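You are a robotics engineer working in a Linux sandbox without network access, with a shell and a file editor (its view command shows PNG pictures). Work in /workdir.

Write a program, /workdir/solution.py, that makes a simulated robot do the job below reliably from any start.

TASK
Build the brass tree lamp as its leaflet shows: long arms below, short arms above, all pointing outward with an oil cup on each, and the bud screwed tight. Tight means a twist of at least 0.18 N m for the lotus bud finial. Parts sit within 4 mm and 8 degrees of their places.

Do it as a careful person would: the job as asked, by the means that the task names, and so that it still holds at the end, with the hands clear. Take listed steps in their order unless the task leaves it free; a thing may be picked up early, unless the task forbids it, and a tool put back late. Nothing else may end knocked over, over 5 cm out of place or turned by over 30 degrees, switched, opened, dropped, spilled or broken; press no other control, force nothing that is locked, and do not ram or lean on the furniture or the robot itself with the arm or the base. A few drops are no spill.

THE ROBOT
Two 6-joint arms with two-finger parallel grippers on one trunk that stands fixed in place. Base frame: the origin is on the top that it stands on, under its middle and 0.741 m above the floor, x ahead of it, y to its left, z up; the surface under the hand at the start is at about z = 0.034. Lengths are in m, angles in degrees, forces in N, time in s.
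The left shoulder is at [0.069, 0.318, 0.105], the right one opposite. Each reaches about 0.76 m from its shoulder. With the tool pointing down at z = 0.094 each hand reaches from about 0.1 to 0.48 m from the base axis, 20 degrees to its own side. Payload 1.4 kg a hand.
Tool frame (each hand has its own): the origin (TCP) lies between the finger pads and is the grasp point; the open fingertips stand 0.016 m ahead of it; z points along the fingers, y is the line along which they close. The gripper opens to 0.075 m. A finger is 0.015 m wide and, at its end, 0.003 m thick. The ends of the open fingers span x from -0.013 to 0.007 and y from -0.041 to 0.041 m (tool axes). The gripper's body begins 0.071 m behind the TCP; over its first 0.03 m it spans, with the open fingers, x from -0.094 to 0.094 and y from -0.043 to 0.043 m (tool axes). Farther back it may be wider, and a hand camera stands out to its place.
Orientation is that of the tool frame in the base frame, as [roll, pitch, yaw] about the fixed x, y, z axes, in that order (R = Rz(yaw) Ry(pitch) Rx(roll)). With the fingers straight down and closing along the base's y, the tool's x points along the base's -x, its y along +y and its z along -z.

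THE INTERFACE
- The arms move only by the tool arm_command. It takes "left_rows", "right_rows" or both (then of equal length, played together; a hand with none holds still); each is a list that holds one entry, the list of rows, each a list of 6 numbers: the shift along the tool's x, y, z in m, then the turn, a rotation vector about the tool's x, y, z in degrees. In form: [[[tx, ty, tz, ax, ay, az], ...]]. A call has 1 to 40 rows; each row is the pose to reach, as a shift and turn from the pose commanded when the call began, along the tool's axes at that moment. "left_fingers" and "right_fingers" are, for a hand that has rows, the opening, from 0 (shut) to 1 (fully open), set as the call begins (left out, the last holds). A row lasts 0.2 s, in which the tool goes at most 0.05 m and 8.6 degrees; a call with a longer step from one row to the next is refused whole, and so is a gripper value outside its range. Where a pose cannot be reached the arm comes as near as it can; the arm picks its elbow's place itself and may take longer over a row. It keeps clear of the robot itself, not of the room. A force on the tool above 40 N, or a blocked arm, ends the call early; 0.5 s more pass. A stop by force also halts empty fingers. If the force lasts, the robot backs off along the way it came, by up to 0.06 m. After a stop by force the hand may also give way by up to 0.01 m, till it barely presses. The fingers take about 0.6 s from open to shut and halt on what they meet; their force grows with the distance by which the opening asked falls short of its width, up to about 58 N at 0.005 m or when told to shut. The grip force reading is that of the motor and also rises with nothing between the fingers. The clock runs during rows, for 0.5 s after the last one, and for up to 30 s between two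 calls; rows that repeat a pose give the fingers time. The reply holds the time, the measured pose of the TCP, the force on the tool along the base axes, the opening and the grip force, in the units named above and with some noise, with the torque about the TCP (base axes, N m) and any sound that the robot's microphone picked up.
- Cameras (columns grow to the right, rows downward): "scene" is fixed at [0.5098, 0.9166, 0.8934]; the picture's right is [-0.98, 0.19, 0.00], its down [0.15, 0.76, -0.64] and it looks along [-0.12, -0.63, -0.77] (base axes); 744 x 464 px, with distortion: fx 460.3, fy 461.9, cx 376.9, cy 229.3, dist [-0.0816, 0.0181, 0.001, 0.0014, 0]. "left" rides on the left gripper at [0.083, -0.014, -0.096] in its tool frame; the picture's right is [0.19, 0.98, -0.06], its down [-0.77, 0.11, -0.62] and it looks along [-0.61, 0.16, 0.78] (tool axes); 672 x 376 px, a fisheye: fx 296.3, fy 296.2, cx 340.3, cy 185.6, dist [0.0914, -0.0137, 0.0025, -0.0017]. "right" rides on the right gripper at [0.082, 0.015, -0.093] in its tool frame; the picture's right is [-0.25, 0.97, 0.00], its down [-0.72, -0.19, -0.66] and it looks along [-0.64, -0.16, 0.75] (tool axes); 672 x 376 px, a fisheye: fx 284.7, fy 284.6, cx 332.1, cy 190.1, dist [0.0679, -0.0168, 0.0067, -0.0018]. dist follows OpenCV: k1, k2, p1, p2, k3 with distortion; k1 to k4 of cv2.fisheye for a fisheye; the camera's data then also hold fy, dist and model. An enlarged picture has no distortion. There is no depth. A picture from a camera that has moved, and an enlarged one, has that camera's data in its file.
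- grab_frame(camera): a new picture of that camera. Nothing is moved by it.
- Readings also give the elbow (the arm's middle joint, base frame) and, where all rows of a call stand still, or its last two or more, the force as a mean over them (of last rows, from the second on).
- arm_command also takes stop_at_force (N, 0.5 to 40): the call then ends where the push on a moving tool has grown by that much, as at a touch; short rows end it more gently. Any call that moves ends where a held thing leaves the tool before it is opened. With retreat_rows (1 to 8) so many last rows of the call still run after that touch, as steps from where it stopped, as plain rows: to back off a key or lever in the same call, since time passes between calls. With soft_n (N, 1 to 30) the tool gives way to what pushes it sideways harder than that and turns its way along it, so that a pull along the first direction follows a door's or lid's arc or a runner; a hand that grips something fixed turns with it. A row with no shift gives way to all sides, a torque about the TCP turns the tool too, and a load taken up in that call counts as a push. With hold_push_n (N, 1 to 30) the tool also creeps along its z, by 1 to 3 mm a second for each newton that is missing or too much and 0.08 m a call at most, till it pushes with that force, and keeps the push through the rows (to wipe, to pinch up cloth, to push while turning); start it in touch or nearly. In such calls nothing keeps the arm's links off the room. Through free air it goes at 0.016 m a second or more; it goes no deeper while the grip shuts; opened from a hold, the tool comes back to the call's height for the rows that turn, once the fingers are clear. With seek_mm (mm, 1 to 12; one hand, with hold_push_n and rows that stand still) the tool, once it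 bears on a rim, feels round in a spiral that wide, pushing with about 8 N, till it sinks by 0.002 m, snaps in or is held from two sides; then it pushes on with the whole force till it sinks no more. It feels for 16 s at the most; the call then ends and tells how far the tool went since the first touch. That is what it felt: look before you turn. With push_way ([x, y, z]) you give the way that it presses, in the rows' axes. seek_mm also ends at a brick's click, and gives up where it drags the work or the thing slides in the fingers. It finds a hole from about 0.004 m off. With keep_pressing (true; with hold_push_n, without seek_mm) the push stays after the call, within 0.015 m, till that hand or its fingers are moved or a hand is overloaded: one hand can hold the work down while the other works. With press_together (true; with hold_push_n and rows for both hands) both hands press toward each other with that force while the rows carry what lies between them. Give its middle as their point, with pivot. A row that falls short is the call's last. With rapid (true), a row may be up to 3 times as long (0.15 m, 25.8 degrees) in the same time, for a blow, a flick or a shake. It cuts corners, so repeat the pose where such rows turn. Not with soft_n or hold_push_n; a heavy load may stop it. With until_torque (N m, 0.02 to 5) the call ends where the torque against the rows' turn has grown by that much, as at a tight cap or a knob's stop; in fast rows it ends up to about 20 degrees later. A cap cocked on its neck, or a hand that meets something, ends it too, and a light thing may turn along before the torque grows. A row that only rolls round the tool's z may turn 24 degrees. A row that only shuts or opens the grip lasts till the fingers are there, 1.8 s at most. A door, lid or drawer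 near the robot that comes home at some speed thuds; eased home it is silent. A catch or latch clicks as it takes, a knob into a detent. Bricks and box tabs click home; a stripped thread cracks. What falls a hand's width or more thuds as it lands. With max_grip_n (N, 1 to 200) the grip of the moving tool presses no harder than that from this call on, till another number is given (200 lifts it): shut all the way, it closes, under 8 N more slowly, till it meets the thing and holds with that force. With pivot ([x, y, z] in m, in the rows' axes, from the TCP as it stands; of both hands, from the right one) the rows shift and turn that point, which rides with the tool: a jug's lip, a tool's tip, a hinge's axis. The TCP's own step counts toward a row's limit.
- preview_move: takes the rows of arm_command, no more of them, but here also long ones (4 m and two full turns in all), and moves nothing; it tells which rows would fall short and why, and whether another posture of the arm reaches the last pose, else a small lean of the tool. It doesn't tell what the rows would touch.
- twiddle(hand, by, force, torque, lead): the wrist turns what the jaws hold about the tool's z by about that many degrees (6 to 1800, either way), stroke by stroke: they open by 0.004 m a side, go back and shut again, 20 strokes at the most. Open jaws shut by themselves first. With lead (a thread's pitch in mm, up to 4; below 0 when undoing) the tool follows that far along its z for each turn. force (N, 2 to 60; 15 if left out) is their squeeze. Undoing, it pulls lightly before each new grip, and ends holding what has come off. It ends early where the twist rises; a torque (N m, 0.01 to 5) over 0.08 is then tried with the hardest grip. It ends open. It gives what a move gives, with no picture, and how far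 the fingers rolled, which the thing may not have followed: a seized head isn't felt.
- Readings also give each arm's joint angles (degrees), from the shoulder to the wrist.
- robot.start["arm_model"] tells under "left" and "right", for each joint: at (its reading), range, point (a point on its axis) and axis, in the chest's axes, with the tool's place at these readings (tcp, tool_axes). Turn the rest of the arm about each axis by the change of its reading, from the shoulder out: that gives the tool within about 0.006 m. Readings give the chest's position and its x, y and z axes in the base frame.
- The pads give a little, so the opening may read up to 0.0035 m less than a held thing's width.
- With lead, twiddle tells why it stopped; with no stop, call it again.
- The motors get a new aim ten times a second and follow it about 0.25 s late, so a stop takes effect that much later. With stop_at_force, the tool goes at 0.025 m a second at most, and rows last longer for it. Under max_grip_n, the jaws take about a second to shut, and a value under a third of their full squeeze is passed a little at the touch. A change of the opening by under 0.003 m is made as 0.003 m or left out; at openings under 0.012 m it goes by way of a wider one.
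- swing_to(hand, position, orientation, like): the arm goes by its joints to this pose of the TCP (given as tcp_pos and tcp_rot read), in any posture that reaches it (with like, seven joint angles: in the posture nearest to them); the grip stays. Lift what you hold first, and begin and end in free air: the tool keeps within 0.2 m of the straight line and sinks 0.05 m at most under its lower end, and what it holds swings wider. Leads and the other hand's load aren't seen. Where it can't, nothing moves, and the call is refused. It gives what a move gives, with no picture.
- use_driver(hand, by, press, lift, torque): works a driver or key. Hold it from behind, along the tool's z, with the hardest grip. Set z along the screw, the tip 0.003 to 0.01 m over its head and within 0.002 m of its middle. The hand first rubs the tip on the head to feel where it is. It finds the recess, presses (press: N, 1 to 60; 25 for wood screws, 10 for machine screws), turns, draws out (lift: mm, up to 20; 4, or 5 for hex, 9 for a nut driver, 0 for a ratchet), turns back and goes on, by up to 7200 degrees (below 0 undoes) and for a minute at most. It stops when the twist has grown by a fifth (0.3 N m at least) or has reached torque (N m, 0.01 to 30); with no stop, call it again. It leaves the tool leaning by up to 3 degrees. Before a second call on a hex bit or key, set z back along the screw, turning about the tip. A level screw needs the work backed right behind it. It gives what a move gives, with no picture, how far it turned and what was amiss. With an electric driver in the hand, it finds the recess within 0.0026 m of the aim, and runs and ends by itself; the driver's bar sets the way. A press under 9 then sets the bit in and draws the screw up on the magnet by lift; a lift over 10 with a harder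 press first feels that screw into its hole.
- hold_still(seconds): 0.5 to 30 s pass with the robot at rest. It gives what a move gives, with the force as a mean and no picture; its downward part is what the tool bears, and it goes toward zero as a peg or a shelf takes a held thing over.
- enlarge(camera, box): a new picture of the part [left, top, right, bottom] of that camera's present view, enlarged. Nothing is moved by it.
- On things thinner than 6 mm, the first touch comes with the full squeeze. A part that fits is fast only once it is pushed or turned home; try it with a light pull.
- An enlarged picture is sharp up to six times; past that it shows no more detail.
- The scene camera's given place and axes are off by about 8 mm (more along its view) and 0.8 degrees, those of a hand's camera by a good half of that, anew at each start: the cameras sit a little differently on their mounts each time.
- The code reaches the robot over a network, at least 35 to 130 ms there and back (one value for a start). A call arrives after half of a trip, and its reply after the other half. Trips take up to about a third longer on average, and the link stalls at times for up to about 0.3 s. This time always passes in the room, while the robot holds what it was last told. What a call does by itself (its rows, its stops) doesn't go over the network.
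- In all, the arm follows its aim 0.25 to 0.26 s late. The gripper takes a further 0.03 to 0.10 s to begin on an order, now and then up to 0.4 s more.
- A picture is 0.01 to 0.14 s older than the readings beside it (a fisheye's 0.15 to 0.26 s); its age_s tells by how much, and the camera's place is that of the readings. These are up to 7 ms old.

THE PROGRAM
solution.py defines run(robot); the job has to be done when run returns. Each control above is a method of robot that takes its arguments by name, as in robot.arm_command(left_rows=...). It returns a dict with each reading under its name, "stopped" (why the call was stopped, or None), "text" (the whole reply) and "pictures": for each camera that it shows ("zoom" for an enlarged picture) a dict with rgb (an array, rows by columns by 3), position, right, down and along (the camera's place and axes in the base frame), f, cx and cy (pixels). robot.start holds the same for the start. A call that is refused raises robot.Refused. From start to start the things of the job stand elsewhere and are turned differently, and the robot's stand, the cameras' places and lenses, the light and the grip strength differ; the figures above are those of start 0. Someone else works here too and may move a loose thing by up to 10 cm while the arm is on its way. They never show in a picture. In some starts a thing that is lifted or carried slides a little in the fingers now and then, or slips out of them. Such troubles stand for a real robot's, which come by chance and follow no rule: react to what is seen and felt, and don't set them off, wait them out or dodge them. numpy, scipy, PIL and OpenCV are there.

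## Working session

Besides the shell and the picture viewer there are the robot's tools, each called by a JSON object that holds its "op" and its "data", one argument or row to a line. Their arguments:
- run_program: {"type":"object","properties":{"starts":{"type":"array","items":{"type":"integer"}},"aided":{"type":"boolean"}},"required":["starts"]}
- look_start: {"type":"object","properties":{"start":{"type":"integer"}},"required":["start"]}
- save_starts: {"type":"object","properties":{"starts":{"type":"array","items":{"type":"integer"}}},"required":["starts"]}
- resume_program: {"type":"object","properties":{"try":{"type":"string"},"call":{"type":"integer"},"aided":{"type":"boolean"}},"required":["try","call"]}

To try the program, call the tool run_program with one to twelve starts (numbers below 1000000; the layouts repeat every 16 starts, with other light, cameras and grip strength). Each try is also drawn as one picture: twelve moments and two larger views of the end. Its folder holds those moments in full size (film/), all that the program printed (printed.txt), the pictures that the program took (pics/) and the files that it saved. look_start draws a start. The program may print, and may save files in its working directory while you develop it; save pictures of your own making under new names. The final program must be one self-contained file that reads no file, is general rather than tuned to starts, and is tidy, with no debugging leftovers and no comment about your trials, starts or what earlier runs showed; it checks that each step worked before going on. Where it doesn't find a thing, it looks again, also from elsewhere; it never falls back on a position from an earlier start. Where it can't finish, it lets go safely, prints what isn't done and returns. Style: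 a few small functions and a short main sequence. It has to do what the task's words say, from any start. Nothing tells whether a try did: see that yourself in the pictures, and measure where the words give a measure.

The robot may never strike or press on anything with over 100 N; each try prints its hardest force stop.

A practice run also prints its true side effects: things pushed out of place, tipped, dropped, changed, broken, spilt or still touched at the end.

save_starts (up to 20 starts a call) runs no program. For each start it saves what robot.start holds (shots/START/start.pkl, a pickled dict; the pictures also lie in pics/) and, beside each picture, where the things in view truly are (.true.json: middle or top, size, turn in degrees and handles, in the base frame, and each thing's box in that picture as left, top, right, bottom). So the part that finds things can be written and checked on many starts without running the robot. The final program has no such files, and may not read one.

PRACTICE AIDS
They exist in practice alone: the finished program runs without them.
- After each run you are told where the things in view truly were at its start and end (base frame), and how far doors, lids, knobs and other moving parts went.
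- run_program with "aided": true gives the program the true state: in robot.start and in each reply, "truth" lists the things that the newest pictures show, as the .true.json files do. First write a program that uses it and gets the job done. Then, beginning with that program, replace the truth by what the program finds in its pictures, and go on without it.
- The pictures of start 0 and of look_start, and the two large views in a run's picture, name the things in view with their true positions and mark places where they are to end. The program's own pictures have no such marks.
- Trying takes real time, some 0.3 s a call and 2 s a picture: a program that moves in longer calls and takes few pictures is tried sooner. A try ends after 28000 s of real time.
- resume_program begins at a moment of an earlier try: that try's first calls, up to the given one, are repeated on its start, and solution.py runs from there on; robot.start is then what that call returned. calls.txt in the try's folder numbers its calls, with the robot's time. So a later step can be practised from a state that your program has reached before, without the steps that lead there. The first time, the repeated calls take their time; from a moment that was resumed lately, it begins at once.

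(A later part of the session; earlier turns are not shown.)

```bash
cd /workdir && cat src/50_shapes.py src/55_fit.py src/60_room.py
```

```text
# ---------------------------------------------------------------- shapes, as rings of points in mm

def loft(outline, profile):
    """The outline, scaled and raised as each (scale, height) of the profile says."""
    return np.array([np.c_[np.multiply(outline, k), np.full(len(outline), z)] for k, z in profile])


def polygon(count, angle=0):
    return turn(Z, angle + np.arange(count) * 360 / count)[:, :2, 0]


ROUND, SQUARE = polygon(28), polygon(4, 45) / np.sqrt(2)


def slab(length, width, height, rounding):
    corners = [c * [length - 2 * rounding, width - 2 * rounding] + rounding * polygon(16, 90 * i)[:5]
               for i, c in enumerate(SQUARE)]
    return loft(np.vstack(corners), [(1, 0), (1, height)])


def bends(*way):
    return CubicSpline(np.linspace(0, 1, len(way)), [(x, 0, z) for x, z in way])


LONG_ARM = bends((0.5, 6), (5.9, 14.9), (13.9, 18.2), (30.3, 18), (46, 11.1), (59.3, 7.5), (75.6, 8.8),
                 (83.6, 14.1), (88, 23))
SHORT_ARM = bends((0.5, 6), (5.1, 13), (11, 18), (19.2, 18.4), (25.8, 13.8), (33.9, 8), (44.5, 8.2),
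                  (50.5, 12.3), (54, 23))


def refine(rows, step):
    """More rows between the given ones, so that no point moves more than a step between two."""
    return np.concatenate([np.linspace(a, b, int(norm(b - a, axis=-1).max() / step) + 2)
                           for a, b in zip(rows, rows[1:])])


def faces(rings):
    """Outward normals of a loft's sides, and the normals of its rings."""
    after = np.roll(rings, -1, 1)
    sides = unit(np.cross(after[1:] - rings[:-1], rings[1:] - after[:-1]))
    lids = unit(np.cross(rings, after).sum(1))
    return sides, lids * np.sign(lids[0] @ (rings[1] - rings[0]).mean(0))


class Shape:
    """A body made of lofts. `drawn` lofts only add edges; `filling` ones only add volume."""

    def __init__(self, lofts, drawn=(), filling=()):
        self.size, self.solids, edges, skin = 1, [], [], []
        for rings in (MM * rings for rings in [*lofts, *drawn]):
            sides, lids = faces(rings)
            capped = np.concatenate([0 * sides[:1] - lids[0], sides, 0 * sides[:1] + lids[-1]])
            edges += [np.stack([rings, np.roll(rings, -1, 1), capped[:-1], capped[1:]], 2),
                      np.stack([rings[:-1], rings[1:], np.roll(sides, 1, 1), sides], 2)]
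        self.edges = np.concatenate([e.reshape(-1, 4, 3) for e in edges])
        for rings in (MM * rings for rings in [*lofts, *filling]):
            (sides, lids), centres = faces(rings), rings.mean(1, keepdims=True)
            normals = np.concatenate([sides, -lids[:-1, None], lids[1:, None]], 1)
            anchors = np.concatenate([rings[:-1], centres[:-1], centres[1:]], 1)
            self.solids.append((normals, (normals * anchors).sum(-1)))
            closed = refine(np.concatenate([0 * rings[:1] + centres[0], rings,
                                            0 * rings[:1] + centres[-1]]), 1.5 * MM).swapaxes(0, 1)
            skin.append(refine(np.concatenate([closed, closed[:1]]), 1.5 * MM).reshape(-1, 3))
        self.skin = thin(np.vstack(skin), 1.5 * MM)
        self.cloud = thin(self.skin, 2 * MM if np.ptp(self.skin) < 0.15 else 3 * MM)
        middle = (self.skin.min(0) + self.skin.max(0)) / 2
        self.bounds = np.r_[middle, norm(self.skin - middle, axis=1).max()]
        self.balls = np.insert(thin(self.skin, 9 * MM), 3, 2 * MM, axis=1)

    def sized(self, factor):
        shape = copy(self)
        for name in ("size", "skin", "cloud", "bounds", "balls"):
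            setattr(shape, name, getattr(self, name) * factor)
        shape.edges = self.edges * np.array([factor, factor, 1, 1])[:, None]
        shape.solids = [(normals, offsets * factor) for normals, offsets in self.solids]
        return shape

    def hides(self, points, eye):
        """Whether the body lies between each point and the eye."""
        hidden = np.zeros(len(points), bool)
        for normals, offsets in self.solids:
            depth, rate = offsets[..., None] - 0.2 * MM - normals @ points.T, normals @ (eye - points).T
            way = depth / (rate + 1e-15)
            enter, leave = np.where(rate < 0, way, 0).max(1), np.where(rate < 0, 1, way).min(1)
            hidden |= (enter < leave).any(0)
        return hidden

    def outline(self, eye, step):
        """Points a step apart on the edges that show to an eye, the ways square to those edges
        and to the line of sight, and which of the points lie on the silhouette."""
        a, b, left, right = self.edges.swapaxes(0, 1)
        seen = [(normal * (eye - a)).sum(1) > 0 for normal in (left, right)]
        rim = seen[0] != seen[1]
        lengths = norm(b - a, axis=1) * (rim | seen[0] & ((left * right).sum(1) < 0.8))
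        marks = np.arange(step / 2, lengths.sum() - step / 4, step)
        i = np.searchsorted(np.cumsum(lengths), marks)
        points = b[i] + (a - b)[i] * ((np.cumsum(lengths)[i] - marks) / lengths[i])[:, None]
        return points, unit((b - a)[i]), rim[i]


def cross_shape(length, hub, bore, socket):
    height, half, tip = 22, 8.2, length / 2
    lobe = np.vstack([[(hub / 2, -half)], [tip - 2, 2 - half] + 2 * polygon(16, -90)[:5]])
    lobe = np.vstack([lobe, lobe[::-1] * [1, -1], [(hub / 2, hub / 2)]])
    quarters = turn(Z, [0, 90, 180, 270])[:, :2, :2]
    holes = [bore * SQUARE] + [8.5 * SQUARE + socket * R[:, 0] for R in quarters]
    outlines = [np.vstack([lobe @ R.T for R in quarters])] + [hole[::-1] for hole in holes]
    return Shape([], [loft(outline, [(1, 0), (1, height)]) for outline in outlines],
                 [slab(length, 2 * half, height, 2), slab(2 * half, length, height, 2),
                  loft(SQUARE, [(hub, 0), (hub, height)])])


def arm_shape(curve):
    tube = [curve(t) + 4.2 * polygon(16) @ [Y, np.cross(unit(curve(t, 1)), Y)] for t in np.linspace(0, 1, 25)]
    pin = loft(ROUND, [(4, 20), (10.5, 25), (10.5, 28), (3.5, 28), (3.5, 34.4), (1, 40)])
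    return Shape([loft(SQUARE, [(5, -21), (8, -19.5), (8, 0), (10, 0), (10, 9)]), np.array(tube),
                  pin + curve(1) * X])


def make_shapes():
    half = [(12.4, 0), (12.4, 3), (11.3, 7.7), (11.3, 20), (11.7, 21), (16.1, 25.5), (16.9, 29.5)]
    return {
        "foot": Shape([
            loft(polygon(64), [(75.5, -0.5), (75.5, 6.7), (66.1, 11.6), (48.4, 20.8), (20, 30.7)]),
            loft(ROUND, [(20, 31), (13, 39), (21, 48), (19, 51.3), (12, 57), (16, 63), (16, 66)]),
            loft(SQUARE, [(12, 66), (12, 142.9), (8, 145.0)]),
            loft(polygon(4) / np.sqrt(2), [(8, 144), (8, 167.7), (5.7, 168.9)]),
            loft(ROUND, [(2.9, 168), (2.9, 182.3), (2, 184)])]),
        "large cross": cross_shape(54.5, 21.8, 12.8, 19),
        "small cross": cross_shape(50, 17.0, 8.8, 16.8),
        "long arm": arm_shape(LONG_ARM),
        "short arm": arm_shape(SHORT_ARM),
        "cup": Shape([loft(ROUND, [(11.5, 0), (11.5, 2), (8, 6), (8, 12), (15, 16), (19.5, 22),
                                   (20.0, 28.9), (21.3, 31)])],
                     [loft(ROUND[::-1], [(18, 24), (18.5, 31)])]),
        "spacer": Shape([loft(ROUND, half + [(r, 59 - z) for r, z in half[-2::-1]])],
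                        [loft(8.5 * ROUND[::-1], [(1, 0), (1, 59)])]),
        "bud": Shape([loft(ROUND, [(10.3, 0), (10.4, 15), (8.4, 15.5), (7.4, 23.6), (10.5, 28),
                                   (15.1, 36), (15.5, 45.3), (11.7, 55.2), (4.8, 65.4), (1.4, 73.3)])],
                     [loft(ROUND[::-1], [(3, 0), (3, 10)])]),
        "large block": Shape([slab(180, 124, 24.0, 0.5)]),
        "small block": Shape([slab(180, 90, 24.0, 0.5)]),
    }
# ---------------------------------------------------------------- fitting shapes to pictures

class Thing:
    """A thing in the room. Once fitted, a part has a seat: its carrier, and its pose on that."""

    def __init__(self, kind, shape, pose, seat=None):
        self.kind, self.shape, self.pose, self.seat = kind, shape, pose, seat
        self.quality, self.lost, self.handy = 0.0, False, False

    @property
    def skin(self):
        return apply(self.pose, self.shape.skin)

    @property
    def cloud(self):
        return apply(self.pose, self.shape.cloud)

    @property
    def centre(self):
        return apply(self.pose, self.shape.bounds[None, :3])[0]

    def hides(self, points, eye):
        local = apply(inv(self.pose), np.vstack([eye, points]))
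        near = behind(self.shape.bounds[None], local[1:], local[0])
        if near.any():
            near[near] = self.shape.hides(local[1:][near], local[0])
        return near

    def outline(self, view, others):
        """What the view should show of the thing's edges: points, directions, silhouette flags."""
        eye = apply(inv(self.pose), view.eye[None])[0]
        step = max(0.6 * MM, 3 * norm(eye) / view.f, self.shape.bounds[3] / 60)
        points, ways, rim = self.shape.outline(eye, step)
        placed = apply(self.pose, points)
        keep = view.shows(placed)
        for thing in dict.fromkeys([self, *others]):
            keep[keep] = ~thing.hides(placed[keep], view.eye)
        return points[keep], ways[keep], rim[keep]


def behind(spheres, points, eye):
    """Whether any of the spheres meets the line from each point to the eye."""
    rays, centres = points - eye, spheres[:, :3] - eye
    length = norm(rays, axis=1)
    along = centres @ rays.T / length
    stop = np.clip(along, 0, length)
    return ((centres**2).sum(1)[:, None] - 2 * stop * along + stop**2 < spheres[:, 3:]**2).any(0)


def on_screen(view, pose, points, ways):
    """Pixels of edge points, and the unit normals of the edges there."""
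    pixels = view.project(apply(pose, points))
    along = view.project(apply(pose, points + 0.1 * MM * ways)) - pixels
    return pixels, unit(along[:, ::-1] * [1, -1])


def search(thing, views, spread, others, sizes):
    """Try poses and sizes round the thing's own, ever closer round the best, against the edges
    and the brass."""
    start, shape, best = thing.pose, thing.shape, np.zeros((1, len(spread) + 1))
    reach = max(norm(apply(screw(spread), shape.balls[:, :3]) - shape.balls[:, :3], axis=2).max(),
                sizes * np.abs(shape.balls).max())
    for share in (1, 0.5, 0.25, 0.12, 0.06):
        tries = np.vstack([best, RNG.choice(best, 700) + share * RNG.normal(size=(700, len(spread) + 1))])
        poses, score, count = start @ screw(tries[:, 1:] @ spread), 0, 1
        poses[:, :3, :3] *= (1 + sizes * tries[:, :1, None]) * shape.size / thing.shape.size
        for view in views:
            outline = thing.outline(view, others)
            points, ways, rim = (a[::len(a) // 90 + 1] for a in outline)
            normals = on_screen(view, thing.pose, points, ways)[1]
            slack = max(2, (0.6 * share * reach + 0.3 * MM) * view.f / norm(view.eye - start[:3, 3]))
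            edge, brass = view.distances(view.project(apply(poses, points)), normals)
            score += ((1 - edge / slack).clip(0)**2 + rim * (1 - np.abs(brass) / slack).clip(0)
                      - (brass / slack).clip(0, 1)).sum(1)
            count += len(points)
        best = tries[np.argsort(0.004 * (tries**2).sum(1) - score / count)[:12]]
        thing.pose, thing.shape = start @ screw(best[0, 1:] @ spread), shape.sized(1 + sizes * best[0, 0])


def reconcile(thing, views, others):
    """Shift the thing, and the cameras after the first, till each view shows it where it is."""
    seen = []
    for view in views:
        start = thing.pose
        search(thing, [view], 2 * MM * np.eye(3, 6), others, 0)
        seen.append(thing.pose)
        thing.pose = start
    thing.pose = seen[0]
    for view, pose in zip(views, seen):
        view.pose = seen[0] @ inv(pose) @ view.pose


def edge_equations(thing, view, points, ways, slack):
    """Weighted misses of outline points from the edges, their slopes by the thing's pose, by the
    camera's pose and by the thing's size, and which of the points are met."""
    relative = inv(view.pose) @ thing.pose
    pixels, normals = on_screen(view, thing.pose, points, ways)
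    miss, found = view.nearest_edges(pixels, normals)
    p = apply(relative, points)
    push = np.c_[normals, -(normals * p[:, :2]).sum(1) / p[:, 2]] * view.f / p[:, 2:]
    own = push @ relative[:3, :3]
    slopes = np.c_[own, np.radians(np.cross(points, own)), -push, -np.radians(np.cross(p, push)), (points * own).sum(1)]
    blur = np.hypot(0.6, 0.12 * MM * view.f / p[:, 2])
    slack = blur + slack * view.f / p[:, 2]
    weight = found / (1 + (miss / slack)**2) / np.maximum(2.5 * blur, slack / 2)
    return slopes * weight[:, None], miss * weight, found & (np.abs(miss) < 2 * blur)


def fit(spreads, views, others=(), sizes=0, at_odds=False):
    """Move things till their outlines lie on the edges in the views. `spreads` gives each thing
    the moves, as rows of screws, by which it may well be off. The cameras after the first may be
    off a little, too, or even be `at_odds`, and the things' size by the share `sizes`."""
    things, others = list(spreads), [*others, *spreads]
    starts = [item.pose for item in things + views]
    for thing in things[::-1]:
        search(thing, views, spreads[thing], others, sizes)
        if at_odds and thing is things[-1]:
            reconcile(thing, views, others)
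    camera = np.diag([2 * MM] * 3 + [0.3] * 3)
    basis = block_diag(*spreads.values(), 0 * camera, *[camera] * len(views[1:]), [[sizes]])
    moves = unscrew(inv(starts) @ [item.pose for item in things + views])
    state, growth = np.linalg.lstsq(basis.T, np.append(moves, 0))[0], 1
    for round_, slack in enumerate(4 * MM * np.linspace(1, 0.15, 16)**3):
        if round_ % 4 == 0:
            outlines = [[thing.outline(view, others) for view in views] for thing in things]
        A, b = np.eye(len(state)), -state
        for i, thing in enumerate(things):
            met = []
            for j, (view, (points, ways, _)) in enumerate(zip(views, outlines[i]), len(things)):
                slopes, miss, good = edge_equations(thing, view, points * growth, ways, slack)
                J = slopes @ basis[:, np.r_[6 * i:6 * i + 6, 6 * j:6 * j + 6, -1]].T
                A, b, met = A + J.T @ J, b + J.T @ miss, [*met, *good]
            thing.quality = np.sum(met) / (len(met) + 10)
        state = state + np.linalg.solve(A, b)
        growth = 1 + state @ basis[:, -1]
        for item, pose in zip(things + views, starts @ screw((state @ basis)[:-1].reshape(-1, 6))):
            item.pose = pose
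    for view, start in zip(views, starts[len(things):]):
        view.pose = start
    for thing in things:
        thing.shape = thing.shape.sized(growth)
# ---------------------------------------------------------------- the room, and ways through it

SHELF_TOP, LEAFLET_FOOT, LEAFLET_LEAN, WALL = 0.038, 0.025, np.radians(30), 0.225
OVER_ALL, OVER_PARTS = 0.21, 0.07
PARKED = np.array([0, -42, 0, 62, 0, 0])


class Room:
    """What is known of the table, the shelf with the leaflet behind it, the things and the hands."""

    def __init__(self, robot):
        self.robot = robot
        self.hands = left, right = Hand(robot, "left"), Hand(robot, "right")
        left.mate, right.mate = right, left
        self.height, self.cruise, self.size = 0.0, OVER_ALL, 1.0
        self.ahead, self.edge = X, np.inf
        self.things, self.places, self.shapes = [], [], {}
        self.twist, self.failures = 0.0, 0

    @property
    def lamp(self):
        return [thing for thing in self.things if thing.seat or thing.kind == "foot"]

    @property
    def held(self):
        return [hand.load for hand in self.hands if hand.load]

    @property
    def loose(self):
        return [t for t in self.things if t.kind in PARTS and not t.seat and t not in self.held]

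    def shelf_gap(self, points):
        """Distance to the shelf, to the leaflet's plane and to the wall."""
        past, up = points @ self.ahead - self.edge, points[..., 2] - self.height - SHELF_TOP
        leaflet = up * np.sin(LEAFLET_LEAN) - (past - LEAFLET_FOOT) * np.cos(LEAFLET_LEAN)
        return np.minimum(np.maximum(-past, np.minimum(up, leaflet)), WALL - past)


def nearest_hand(room, point):
    return min(room.hands, key=lambda hand: norm(hand.stand[:3, 3] - point))


def ball_gap(spheres, others):
    """The least distance from each set of spheres to any of the others."""
    flat = spheres.reshape(-1, 4)
    gaps = [(cdist(some[:, :3], others[:, :3]) - others[:, 3]).min(1) - some[:, 3]
            for some in np.array_split(flat, len(flat) // 1000 + 1)]
    return np.concatenate(gaps).reshape(spheres.shape[:-1]).min(-1)


class Space:
    """The room as one arm meets it: above a floor and without some things; the other arm counts
    where it is, unless this one is alone, and in the postures `mate_at`."""

    def __init__(self, room, hand, floor=0, without=(), alone=False, mate_at=()):
        self.room, self.hand, self.floor = room, hand, room.height + floor
        postures = mate_at if alone else [hand.mate.q, *mate_at]
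        self.robot = np.vstack([hand.mate.base, POLE, *map(hand.mate.bulk, postures)])
        cloud = np.vstack([-Z] + [t.cloud for t in room.things if t not in (*without, *room.held)])
        self.things = cKDTree(cloud, 32, balanced_tree=False)

    def clearance(self, spheres):
        """The least distance from each set of spheres to things, shelf and robot, up to 30 mm."""
        centres, radii = spheres[..., :3], spheres[..., 3]
        gaps = self.room.shelf_gap(centres)
        for some, bound in ((radii < 0.015, 0.045), (radii >= 0.015, 0.08)):
            far = self.things.query(centres[some], distance_upper_bound=bound)[0]
            gaps[some] = np.minimum(gaps[some], far)
        return np.minimum((gaps - radii).min(-1), ball_gap(spheres, self.robot)).clip(None, 0.03)

    def gaps(self, q, opening=None, load=None):
        """The same for the arm at each set of joint angles, then to the floor and to itself."""
        hand = self.hand
        if opening is None:
            opening, load = hand.opening, hand.carried()
        gaps, able = np.full((*q.shape[:-1], 4), -1.0), hand.slack(q) > 0
        if able.any():
            body = hand.body(q[able], opening, load)
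            front = body[:, :-sum(map(len, LIMBS.values()))]
            beside = moved(inv(link_frames(hand.stand, q[able])[1]), front)
            gaps[able] = np.c_[self.clearance(body), (front[..., 2] - front[..., 3]).min(1) - self.floor,
                               ball_gap(front, hand.base), ball_gap(beside, LIMBS[1]) - 0.01]
        return gaps

    def gap(self, q, opening=None):
        return self.gaps(q, opening).min(-1)

    def route(self, goal):
        """Joint angles to pass on the way to the goal: the shortest free way in a random net."""
        ends = np.array([self.hand.q, goal])
        tight = self.gaps(ends).clip(-0.1) - MM

        def free(q):
            needed = (tight + 0.7 * MM * cdist(q, ends)[..., None]).min(1).clip(None, 0.015)
            return (self.gaps(q) > needed).all(1)

        def line(a, b):
            return np.linspace(a, b, int(np.abs(a - b).max() / 1.5) + 3)[1:-1]

        if free(line(*ends)).all():
            return [goal]
        raised = [ends * [1, k, k, k, k, 1] + (1 - k) * PARKED for k in (0.7, 0.35, 0)]
        nodes = np.vstack([ends, *raised])
        nodes = np.vstack([*raised] + [RNG.normal(q, s, (25, 6)) for q in nodes for s in (8, 25)])
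        nodes = np.vstack([ends, nodes[free(nodes)]])
        lengths, checked = cdist(*[nodes * [1, 1, 1, 0.7, 0.5, 0.3]] * 2) + 20, set()
        for _ in range(1500):
            before, path = dijkstra(lengths, indices=1, return_predecessors=True)[1], [0]
            while before[path[-1]] >= 0:
                path.append(before[path[-1]])
            if len(path) == 1:
                break
            for i, j in set(zip(path, path[1:])) - checked:
                q = line(nodes[i], nodes[j])
                if not (free(q[::7]).all() and free(q).all()):
                    lengths[i, j] = lengths[j, i] = 0
                    break
                checked.add((i, j))
            else:
                return nodes[path[1:]]
        raise Setback(f"the {self.hand.name} arm finds no free way")


def travel(room, hand, goal):
    """Move an arm freely to the joint angles; the other one makes way if it has to."""
    if np.abs(goal - hand.q).max() < 1.5:
        return
    try:
        route = Space(room, hand, room.cruise).route(goal)
    except Setback:
        hand.mate.follow(Space(room, hand.mate, room.cruise).route(PARKED))
        route = Space(room, hand, room.cruise).route(goal)
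    hand.follow(route)
```

```bash
cd /workdir && cat src/75_sight.py src/80_plan.py src/85_handle.py
```

```text
# ---------------------------------------------------------------- closer looks

def vantage(room, hand, points, others=(), mate_at=()):
    """Joint angles from which the hand's camera sees the points well, from another side than the
    other eyes, and which leave the other arm room for its postures. The last may hide the points."""
    q = np.vstack([hand.q, RNG.uniform(*0.92 * LIMITS, (80000, 6))])
    cameras, middle = hand.tool(q) @ hand.mount, points.mean(0)
    rays = cameras[:, :3, 3] - middle
    x, y, z = -(rays[:, None] @ cameras[:, :3, :3])[:, 0].T
    worth = (np.abs(x) < 0.7 * z) & (np.abs(y + 0.3 * z) < 0.2 * z) & (rays[:, 2] > 0.3 * z) & (z > 0.16)
    worth = worth / (0.1 + norm(rays, axis=1)) / (400 + np.abs(q - hand.q).max(1))
    for eye in others:
        worth *= norm(np.cross(unit(rays), unit(eye - middle)), axis=1).clip(0, 0.9)
    space, best = Space(room, hand, room.cruise, alone=True, mate_at=mate_at), (0, None)
    screens = [moved(t.pose, t.shape.balls * [1, 1, 1, 2]) for t in room.things]
    screens = np.vstack(screens + [hand.mate.body(at, hand.mate.opening) for at in mate_at[-1:]])
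    screens = screens[(cdist(screens[:, :3], points).min(1) > 0.012) | (screens[:, 3] > 5 * MM)]
    top = np.argsort(-worth)[:400]
    for i in top[space.gap(q[top]) > 0.018]:
        if worth[i] > best[0]:
            shown = 0.05 + np.mean(~behind(screens, points, cameras[i, :3, 3]))
            best = max(best, (worth[i] * shown**3, i), key=first)
    if not best[0]:
        raise Setback(f"the {hand.name} camera finds no place to look from")
    return q[best[1]]


def in_fingers(hand):
    """The moves by which a held thing may be off."""
    return leeway(hand.grip @ shift(0.01 * Z), 2 * MM, MM, 2 * MM, 2, 4, 2)


def spots(thing):
    return apply(thing.pose, thing.shape.balls[:, :3])


def sight(room, hands, spreads, points=None):
    """Look at the points, or else at the first thing, and place the things there anew."""
    views = [hand.look(spots(next(iter(spreads))) if points is None else points) for hand in hands]
    before, results = [thing.pose for thing in spreads], []
    for wider in (1, 2.5, 5):
        fit({thing: wider * spread for thing, spread in spreads.items()}, views, room.things)
        worst = min(spreads, key=lambda thing: thing.quality)
        results.append((worst.quality - 0.02 * wider, worst, [thing.pose for thing in spreads]))
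        for thing, pose in zip(spreads, before):
            thing.pose = pose
        if worst.quality > 0.5:
            break
    quality, worst, poses = max(results, key=first)
    if quality < 0.25:
        worst.lost = True
        raise Setback(f"the {worst.kind} is not where it should be")
    for thing, pose in zip(spreads, poses):
        thing.pose, thing.lost = pose, False
    for hand in room.hands:
        if hand.load in spreads:
            hand.grip = inv(hand.load.pose) @ hand.pose
# ---------------------------------------------------------------- choosing grips

TAKE, RELEASE = 12 * MM, 7 * MM
HAND_OVER = 4
ALL_ROUND = np.arange(0, 360, 15)

# The leaflet's steps. A kind goes on a carrier so many mm out and up, at these angles. It clears
# the carrier when `depth` mm above its seat, and fits it closely over the last `snug` mm.
Step = namedtuple("Step", "kind carrier out up angles depth snug")
STEPS = [Step("large cross", "foot", 0, 66, [0], 118, 79),
         Step("long arm", "large cross", 19, 22, [0, 90, 180, 270], 21, 21),
         Step("cup", "long arm", 88, 28, [0], 12, 11),
         Step("spacer", "foot", 0, 88, [0], 96, 57),
         Step("small cross", "foot", 0, 147, [45], 37, 22),
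         Step("short arm", "small cross", 16.8, 22, [0, 90, 180, 270], 21, 21),
         Step("cup", "short arm", 54, 28, [0], 12, 11),
         Step("bud", "foot", 0, 177, [0], 7, 7)]


def arm_pinches(curve):
    """By collar or tenon, across the tube as it lies on the table, and by the tube's sides."""
    pinches = [(0, 6.5, Y, 10, 4, 0), (0, 4.5, X, 10, 3.7, 0.3), (0, -12, X, 8, 3.7, 1)]
    for t, angle in [*product(np.arange(0.15, 0.9, 0.1), [90]), *product([0.3, 0.45, 0.65], [0]),
                     *product([0.3, 0.45], [-35, 35])]:
        x, _, z = curve(t)
        line = turn(unit(curve(t, 1)), angle)[:3, 1]
        pinches.append((x, z, line, *((13, 3.7 + 2.5 * t) if angle == 90 else (10, 7)), x / 40 + 0.4 * bool(angle)))
    return pinches


def far_pinches(z, width):
    """With the fingers nearly level, and rolled to keep the camera off the table."""
    return [(0, z, turn(X, roll)[:3, 1], width, 4, 1 + abs(roll) / 15, *range(104, 134, 3)) for roll in (-24, 0, 24)]


# Where each kind may be pinched: x and z of the spot, the line of closing, the width there and how
# far the fingertips pass the spot (all in mm), and how poor a hold that gives.
PINCHES = {
    "large cross": [(0, 12, Y, 54.5, 7, 0), (21, 12, Y, 16.4, 5, 0.8)],
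    "small cross": [(0, 12, Y, 50, 7, 0), (19, 12, Y, 16.4, 5, 0.5)],
    "long arm": arm_pinches(LONG_ARM),
    "short arm": arm_pinches(SHORT_ARM),
    "cup": [(0, 26, Y, 43, 9, 0), (0, 2, Y, 23, 5, 3), *far_pinches(28, 43)],
    "spacer": [(0, 29.5, Y, 34, 10, 0), (0, 53, Y, 25, 6, 0.3), (0, 6, Y, 25, 6, 0.5), *far_pinches(55, 27)],
    "bud": [(0, 41, Y, 30.5, 8, 0.3), (0, 8, Y, 20, 6, 0)]}


def symmetries(kind):
    return turn(Z, [0] if "arm" in kind else ALL_ROUND[::6] if "cross" in kind else ALL_ROUND)


def way_up(hand, T, height):
    """Tool poses that lead up. Far out, where the arm has no reach to spare, it swings as a whole."""
    heights = np.linspace(0, height, 4)[1:, None]
    side = np.cross(T[..., None, :3, 3] - hand.stand[:3, 3], Z)
    swing = unit(side) * heights * np.interp(norm(side, axis=-1, keepdims=True), [0.5, 0.62], [0, 90])
    ways = screw(np.concatenate([0 * swing, swing], -1)) @ T[..., None, :, :]
    ways[..., :3, 3] = T[..., None, :3, 3] + heights * Z
    return ways


def way_out(hand, T):
    """Tool poses that lead from a grip out to free air: back along the fingers, then up."""
    back = T[..., None, :, :] @ shift(np.outer([0, -0.012, -0.025], Z))
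    return np.concatenate([back, way_up(hand, back[..., -1, :, :], 0.05)], -3)


def pokes(points, count=2000):
    """Tool poses, leaning every way, with the tips of the shut fingers on some of the points."""
    heading, tilt, roll = RNG.uniform([0, 115, 0], [360, 180, 360], (count, 3)).T
    return shift(RNG.choice(points, count)) @ turn(Z, heading) @ turn(Y, tilt) @ turn(Z, roll) @ shift(-FINGERTIP * Z)


@cache
def all_grips(kind, shape):
    """The tool poses in a part's frame, by symmetry and pinch, that meet it nowhere else, with
    their widths and costs."""
    found = []
    for x, z, line, width, overlap, cost, *angles in PINCHES[kind]:
        width *= shape.size
        for way in (line, -line)[:1 if len(symmetries(kind)) > 4 else 2]:
            spot = shift(np.array([x, 0, z]) * MM * shape.size)
            spot[:3, :3] = Rotation.align_vectors(way, Y)[0].as_matrix()
            for grip in spot @ turn(Y, angles or np.arange(0, 360, 10)) @ shift([-1.2 * MM, 0, overlap * MM - FINGERTIP]):
                along, across, ahead = apply(inv(grip), shape.skin).T / MM
                across = across[(ahead < 17) & (along < 6.5) & (along > 0.85 * ahead - 19.5)
                                & (np.abs(across) < width / 2 + 12)]
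                if np.ptp(across) < width + 1.5:
                    middle = (across.min() + across.max()) / 2
                    found.append((grip @ shift(middle * MM * Y), round(np.ptp(across)) * MM, cost))
    grips, widths, costs = map(np.array, zip(*found))
    return symmetries(kind)[:, None] @ grips, widths, costs


def effort(space, ways, openings):
    """A cost for each way of the tool, which grows near obstacles and joint limits."""
    q = space.hand.joints(ways)
    slack = space.hand.slack(q).min(-1)
    gaps, openings = np.where(slack > 2, 1.0, 0), np.broadcast_to(openings, slack.shape)
    for step, opening in product(range(q.shape[-2]), np.unique(openings)):
        some = (gaps > MM) & (openings == opening)
        gaps[some] = np.minimum(gaps[some], space.gap(q[some][:, step], opening))
    return np.where(gaps > MM, 3 * MM / gaps.clip(MM) + 5 / slack.clip(2), np.inf)


def apart(hand, grip, width, grips, widths):
    """Which grips of the other hand leave this one room, on the same thing."""
    def padded(hand, opening):
        spheres = hand.gripper(opening)
        return spheres + np.outer(spheres[:, 3] > 0.015, [0, 0, 0, 0.012])

    others = np.array([padded(hand.mate, w + TAKE) for w in widths])
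    return ball_gap(moved(grips, others), moved(grip, padded(hand, width + RELEASE))) > 4 * MM


class Plan:
    """What it costs each hand to bring a step's part from each grip to one of the free seats."""

    def __init__(self, room, step):
        self.room, self.kind, self.seats = room, step.kind, free_seats(room, step)
        self.depth, self.snug = step.depth * MM * room.size, step.snug * MM * room.size
        self.grips, self.widths, self.costs = all_grips(step.kind, room.shapes[step.kind])
        self.direct = {hand: self.seating(hand, self.grips, self.widths).min((0, 1)) + self.costs
                       for hand in room.hands}
        self.to_go = {hand: self.via_mate(hand) for hand in room.hands}

    def seating(self, hand, grips, widths):
        """The cost of setting the part on each seat, with each grip."""
        seated = np.array([carrier.pose @ place @ grips for carrier, place in self.seats])
        down = shift(np.outer(np.arange(self.depth + 0.015, 0.005, -0.025), Z)) @ seated[..., None, :, :]
        ways = np.concatenate([way_out(hand, seated), down], -3)
        return effort(Space(self.room, hand, alone=True), ways, widths + RELEASE)

    def via_mate(self, hand):
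        costs = np.minimum(self.direct[hand], 2 * HAND_OVER + self.direct[hand].min())
        costs = np.minimum(costs, 3 * HAND_OVER + self.direct[hand.mate].min())
        for i in np.argsort(self.direct[hand.mate])[:8:2]:
            free = apart(hand.mate, self.grips[0, i], self.widths[i], self.grips, self.widths).any(0)
            costs[free] = np.minimum(costs[free], HAND_OVER + self.direct[hand.mate][i])
        return costs


def best_pick(room, thing, to_go=None):
    """The cost, hand, grip and width of the best way to take up a part; after failures, another."""
    (grips, widths, holds), options = all_grips(thing.kind, room.shapes[thing.kind]), []
    for hand in room.hands:
        ways = np.concatenate([way_out(hand, thing.pose @ grips), way_up(hand, thing.pose @ grips, 0.07)], -3)
        costs = (effort(Space(room, hand, -2 * MM, alone=True), ways, widths + TAKE) + 0.2 * holds
                 + (to_go[hand] if to_go else 0) + 0.4 * room.failures * RNG.random(len(holds)))
        best = np.unravel_index(costs.argmin(), costs.shape)
        options.append((costs[best], hand, grips[best], widths[best[1]]))
    return min(options, key=first)


def free_seats(room, step):
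    taken = [(t.seat[0], t.seat[1][:2].tolist()) for t in room.lamp if t.kind == step.kind]
    return [(carrier, place) for carrier in room.lamp if carrier.kind == step.carrier
            for place in turn(Z, step.angles) @ shift(np.array([step.out, 0, step.up]) * MM * room.size)
            if (carrier, place[:2].tolist()) not in taken]
# ---------------------------------------------------------------- taking, passing and seating parts

def reach(room, hand, pose):
    way = way_out(hand, pose)
    travel(room, hand, hand.joints(way[-1]))
    hand.glide(way[2], pose)


def grasp(hand, thing, width):
    hand.set_fingers(0)
    if not max(width - 8 * MM, 3.5 * MM) < hand.opening < width + 2 * MM:
        hand.set_fingers(width + TAKE)
        raise Setback(f"the fingers missed the {thing.kind}")
    hand.grip = inv(thing.pose) @ hand.pose


def let_go(hand, opening):
    hand.load = None
    hand.set_fingers(opening)
    hand.glide(*way_out(hand, hand.pose)[2::3])


def pick(room, hand, thing, grip, width):
    travel(room, hand.mate, PARKED)
    hand.set_fingers(width + TAKE)
    travel(room, hand, hand.joints(way_out(hand, thing.pose @ grip)[-1]))
    sight(room, [hand], {thing: level(thing, 2 * MM, 2, 0.6 * MM, 0.5)})
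    try:
        hand.glide(*way_out(hand, thing.pose @ grip)[2::-2])
        sight(room, [hand], {thing: level(thing, 1.5 * MM, 1.5, 0.4 * MM, 0.5)})
        if norm((hand.pose - thing.pose @ grip)[:3, 3]) > 5 * MM:
            raise Setback(f"the {thing.kind} has moved")
        grasp(hand, thing, width)
    except Setback:
        let_go(hand, width + TAKE)
        raise
    hand.load = thing
    hand.glide(way_up(hand, hand.pose, 0.07)[-1])
    sight(room, [hand], {thing: in_fingers(hand)})


def meeting(room, giver, grip, opening):
    """Joint angles at which the giver offers its part, and at which the taker waits before it."""
    taker, back = giver.mate, shift(np.outer([0, -0.03, -0.06], Z))
    poses = shift(RNG.uniform([0.15, -0.2, 0.13], [0.45, 0.2, 0.36], (6000, 3)))
    poses[:, :3, :3] = Rotation.random(len(poses), RNG).as_matrix()
    give, take = (hand.joints((poses @ g)[:, None] @ back) for hand, g in ((giver, giver.grip), (taker, grip)))
    slack = np.minimum(giver.slack(give), taker.slack(take)).min(1)
    worth = slack.clip(None, 15) - 20 * poses[:, 2, 3] - np.abs(give[:, 0] - giver.q).max(1) / 30
    spaces = [Space(room, hand, room.cruise, alone=True) for hand in (giver, taker)]
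    for i in [i for i in np.argsort(-worth) if slack[i] > 5][:100]:
        arms = taker.body(take[i, 0], opening)[2 * len(FINGER):], giver.bulk(give[i])
        if min(spaces[0].gap(give[i]).min(), spaces[1].gap(take[i], opening).min(), ball_gap(*arms) + 0.02) > 0.02:
            return give[i, 0], take[i, -1]
    return None


def hand_over(room, plan, giver):
    thing, taker = giver.load, giver.mate
    free = apart(giver, giver.grip, giver.opening + 2 * MM, plan.grips, plan.widths)
    costs = np.where(free, plan.to_go[taker], np.inf) + RNG.uniform(0, 0.3, free.shape)
    costs += 2 * (plan.grips[..., :3, 2] @ giver.grip[:3, 2] - 0.3).clip(0)
    for i in np.argsort(costs, None)[:min(80, np.isfinite(costs).sum())]:
        grip, width = plan.grips.reshape(-1, 4, 4)[i], plan.widths[i % len(plan.widths)]
        if postures := meeting(room, giver, grip, width + TAKE):
            break
    else:
        raise Setback(f"the hands find no way to pass the {thing.kind}")
    taker.set_fingers(width + TAKE)
    for hand, q in zip((giver, taker), postures):
        travel(room, hand, q)
    sight(room, [taker, giver], {thing: in_fingers(giver)})
    try:
        taker.glide(thing.pose @ grip @ shift(-0.025 * Z), thing.pose @ grip)
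        grasp(taker, thing, width)
    except Setback:
        taker.glide(taker.pose @ shift(-0.06 * Z))
        raise
    giver.load, taker.load = None, thing
    giver.relax()
    giver.set_fingers(giver.opening + RELEASE + 2 * MM)
    giver.glide(giver.pose @ shift(-0.06 * Z))
    sight(room, [taker, giver], {thing: in_fingers(taker)})


def slide_on(hand, seated, plan):
    """Lower the part in short steps, working it free where it catches, and press it home."""
    for height in np.arange(plan.snug + 3 * MM, plan.depth + 0.014, 0.013)[::-1]:
        hand.settle(shift(height * Z) @ seated)
    heights = np.linspace(plan.snug - 3 * MM, -3 * MM, int(plan.snug / 0.008) + 2)
    for height in heights:
        for k in range(10):
            nudge = 0.25 * k * np.r_[MM * (turn(Z, 135 * k)[:3, 0] - 2 * Z), 0, 0, 1.5 * (-1)**k]
            goal = shift(height * Z) @ seated @ inv(hand.grip) @ screw(nudge) @ hand.grip
            hand.glide(goal, tremble=k > 0 or height == heights[0])
            if (hand.pose - seated)[2, 3] < max(height + 3 * MM, 1.5 * MM):
                break
        else:
            raise Setback(f"the {plan.kind} does not slide on")


def line_up(room, hand, plan, seat, twist):
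    """Bring the held part over its seat, watched by both cameras. Gives the tool's seated pose."""
    thing, watcher, (carrier, place) = hand.load, hand.mate, seat

    def over(height):
        return shift(height * Z) @ carrier.pose @ place @ twist @ hand.grip

    def joint():
        points = apply(over(plan.depth + 0.012) @ inv(hand.grip), thing.shape.balls[:, :3])
        points = np.vstack([points, spots(carrier)])
        mouth = (carrier.pose @ place)[:3, 3] + ("arm" not in thing.kind) * plan.depth * Z
        return points[norm(points - mouth, axis=1) < 0.05]

    q = hand.joints(np.array([hand.pose, *way_out(hand, over(0)), over(plan.depth + 0.02)]))
    post = vantage(room, watcher, joint(), [(over(plan.depth) @ hand.mount)[:3, 3]], q)
    travel(room, watcher, post)
    travel(room, hand, q[-1])
    travel(room, watcher, post)
    for _ in range(3):
        sight(room, [hand, watcher], {thing: in_fingers(hand), carrier: level(carrier, 1.5 * MM, 1, MM, 0.3)}, joint())
        if norm((hand.pose - over(0))[:2, 3]) < 5 * MM and norm(unscrew(inv(hand.pose) @ over(0))[3:]) < 3:
            break
        hand.glide(over(plan.depth + 0.015))
    return over(0)


def check_seat(room, thing, seat):
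    carrier, place = seat
    seen = [thing] if carrier.kind == "foot" else [thing, carrier]
    sight(room, room.hands, {part: level(part, MM, 2, MM, 1) for part in seen})
    off = inv(carrier.pose @ place) @ thing.pose
    if norm(off[:3, 3]) > 3.5 * MM or off[2, 2] < np.cos(np.radians(7)):
        thing.lost = True
        raise Setback(f"the {thing.kind} is not on its seat")


def insert(room, hand, plan, seat, twist):
    thing, seated = hand.load, line_up(room, hand, plan, seat, twist)
    try:
        slide_on(hand, seated, plan)
        hand.relax()
        check_seat(room, thing, seat)
    except Setback:
        thing.seat = None if hand.load else seat
        hand.glide(shift((plan.depth + 0.02) * Z) @ seated)
        raise
    thing.seat = seat
    let_go(hand, hand.opening + RELEASE + MM)
    check_seat(room, thing, seat)


def deliver(room, plan):
    """Bring the part that one hand holds to a seat, passing it on where that hand cannot."""
    for _ in range(4):
        hand = next(hand for hand in room.hands if hand.load)
        twists = symmetries(plan.kind)
        costs = plan.seating(hand, twists @ hand.grip, hand.opening + MM)
        if costs.min() < HAND_OVER + plan.to_go[hand.mate].min():
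            seat, twist = np.unravel_index(costs.argmin(), costs.shape)
            return insert(room, hand, plan, plan.seats[seat], twists[twist])
        hand_over(room, plan, hand)
    raise Setback(f"no grip brings the {plan.kind} to its place")
```

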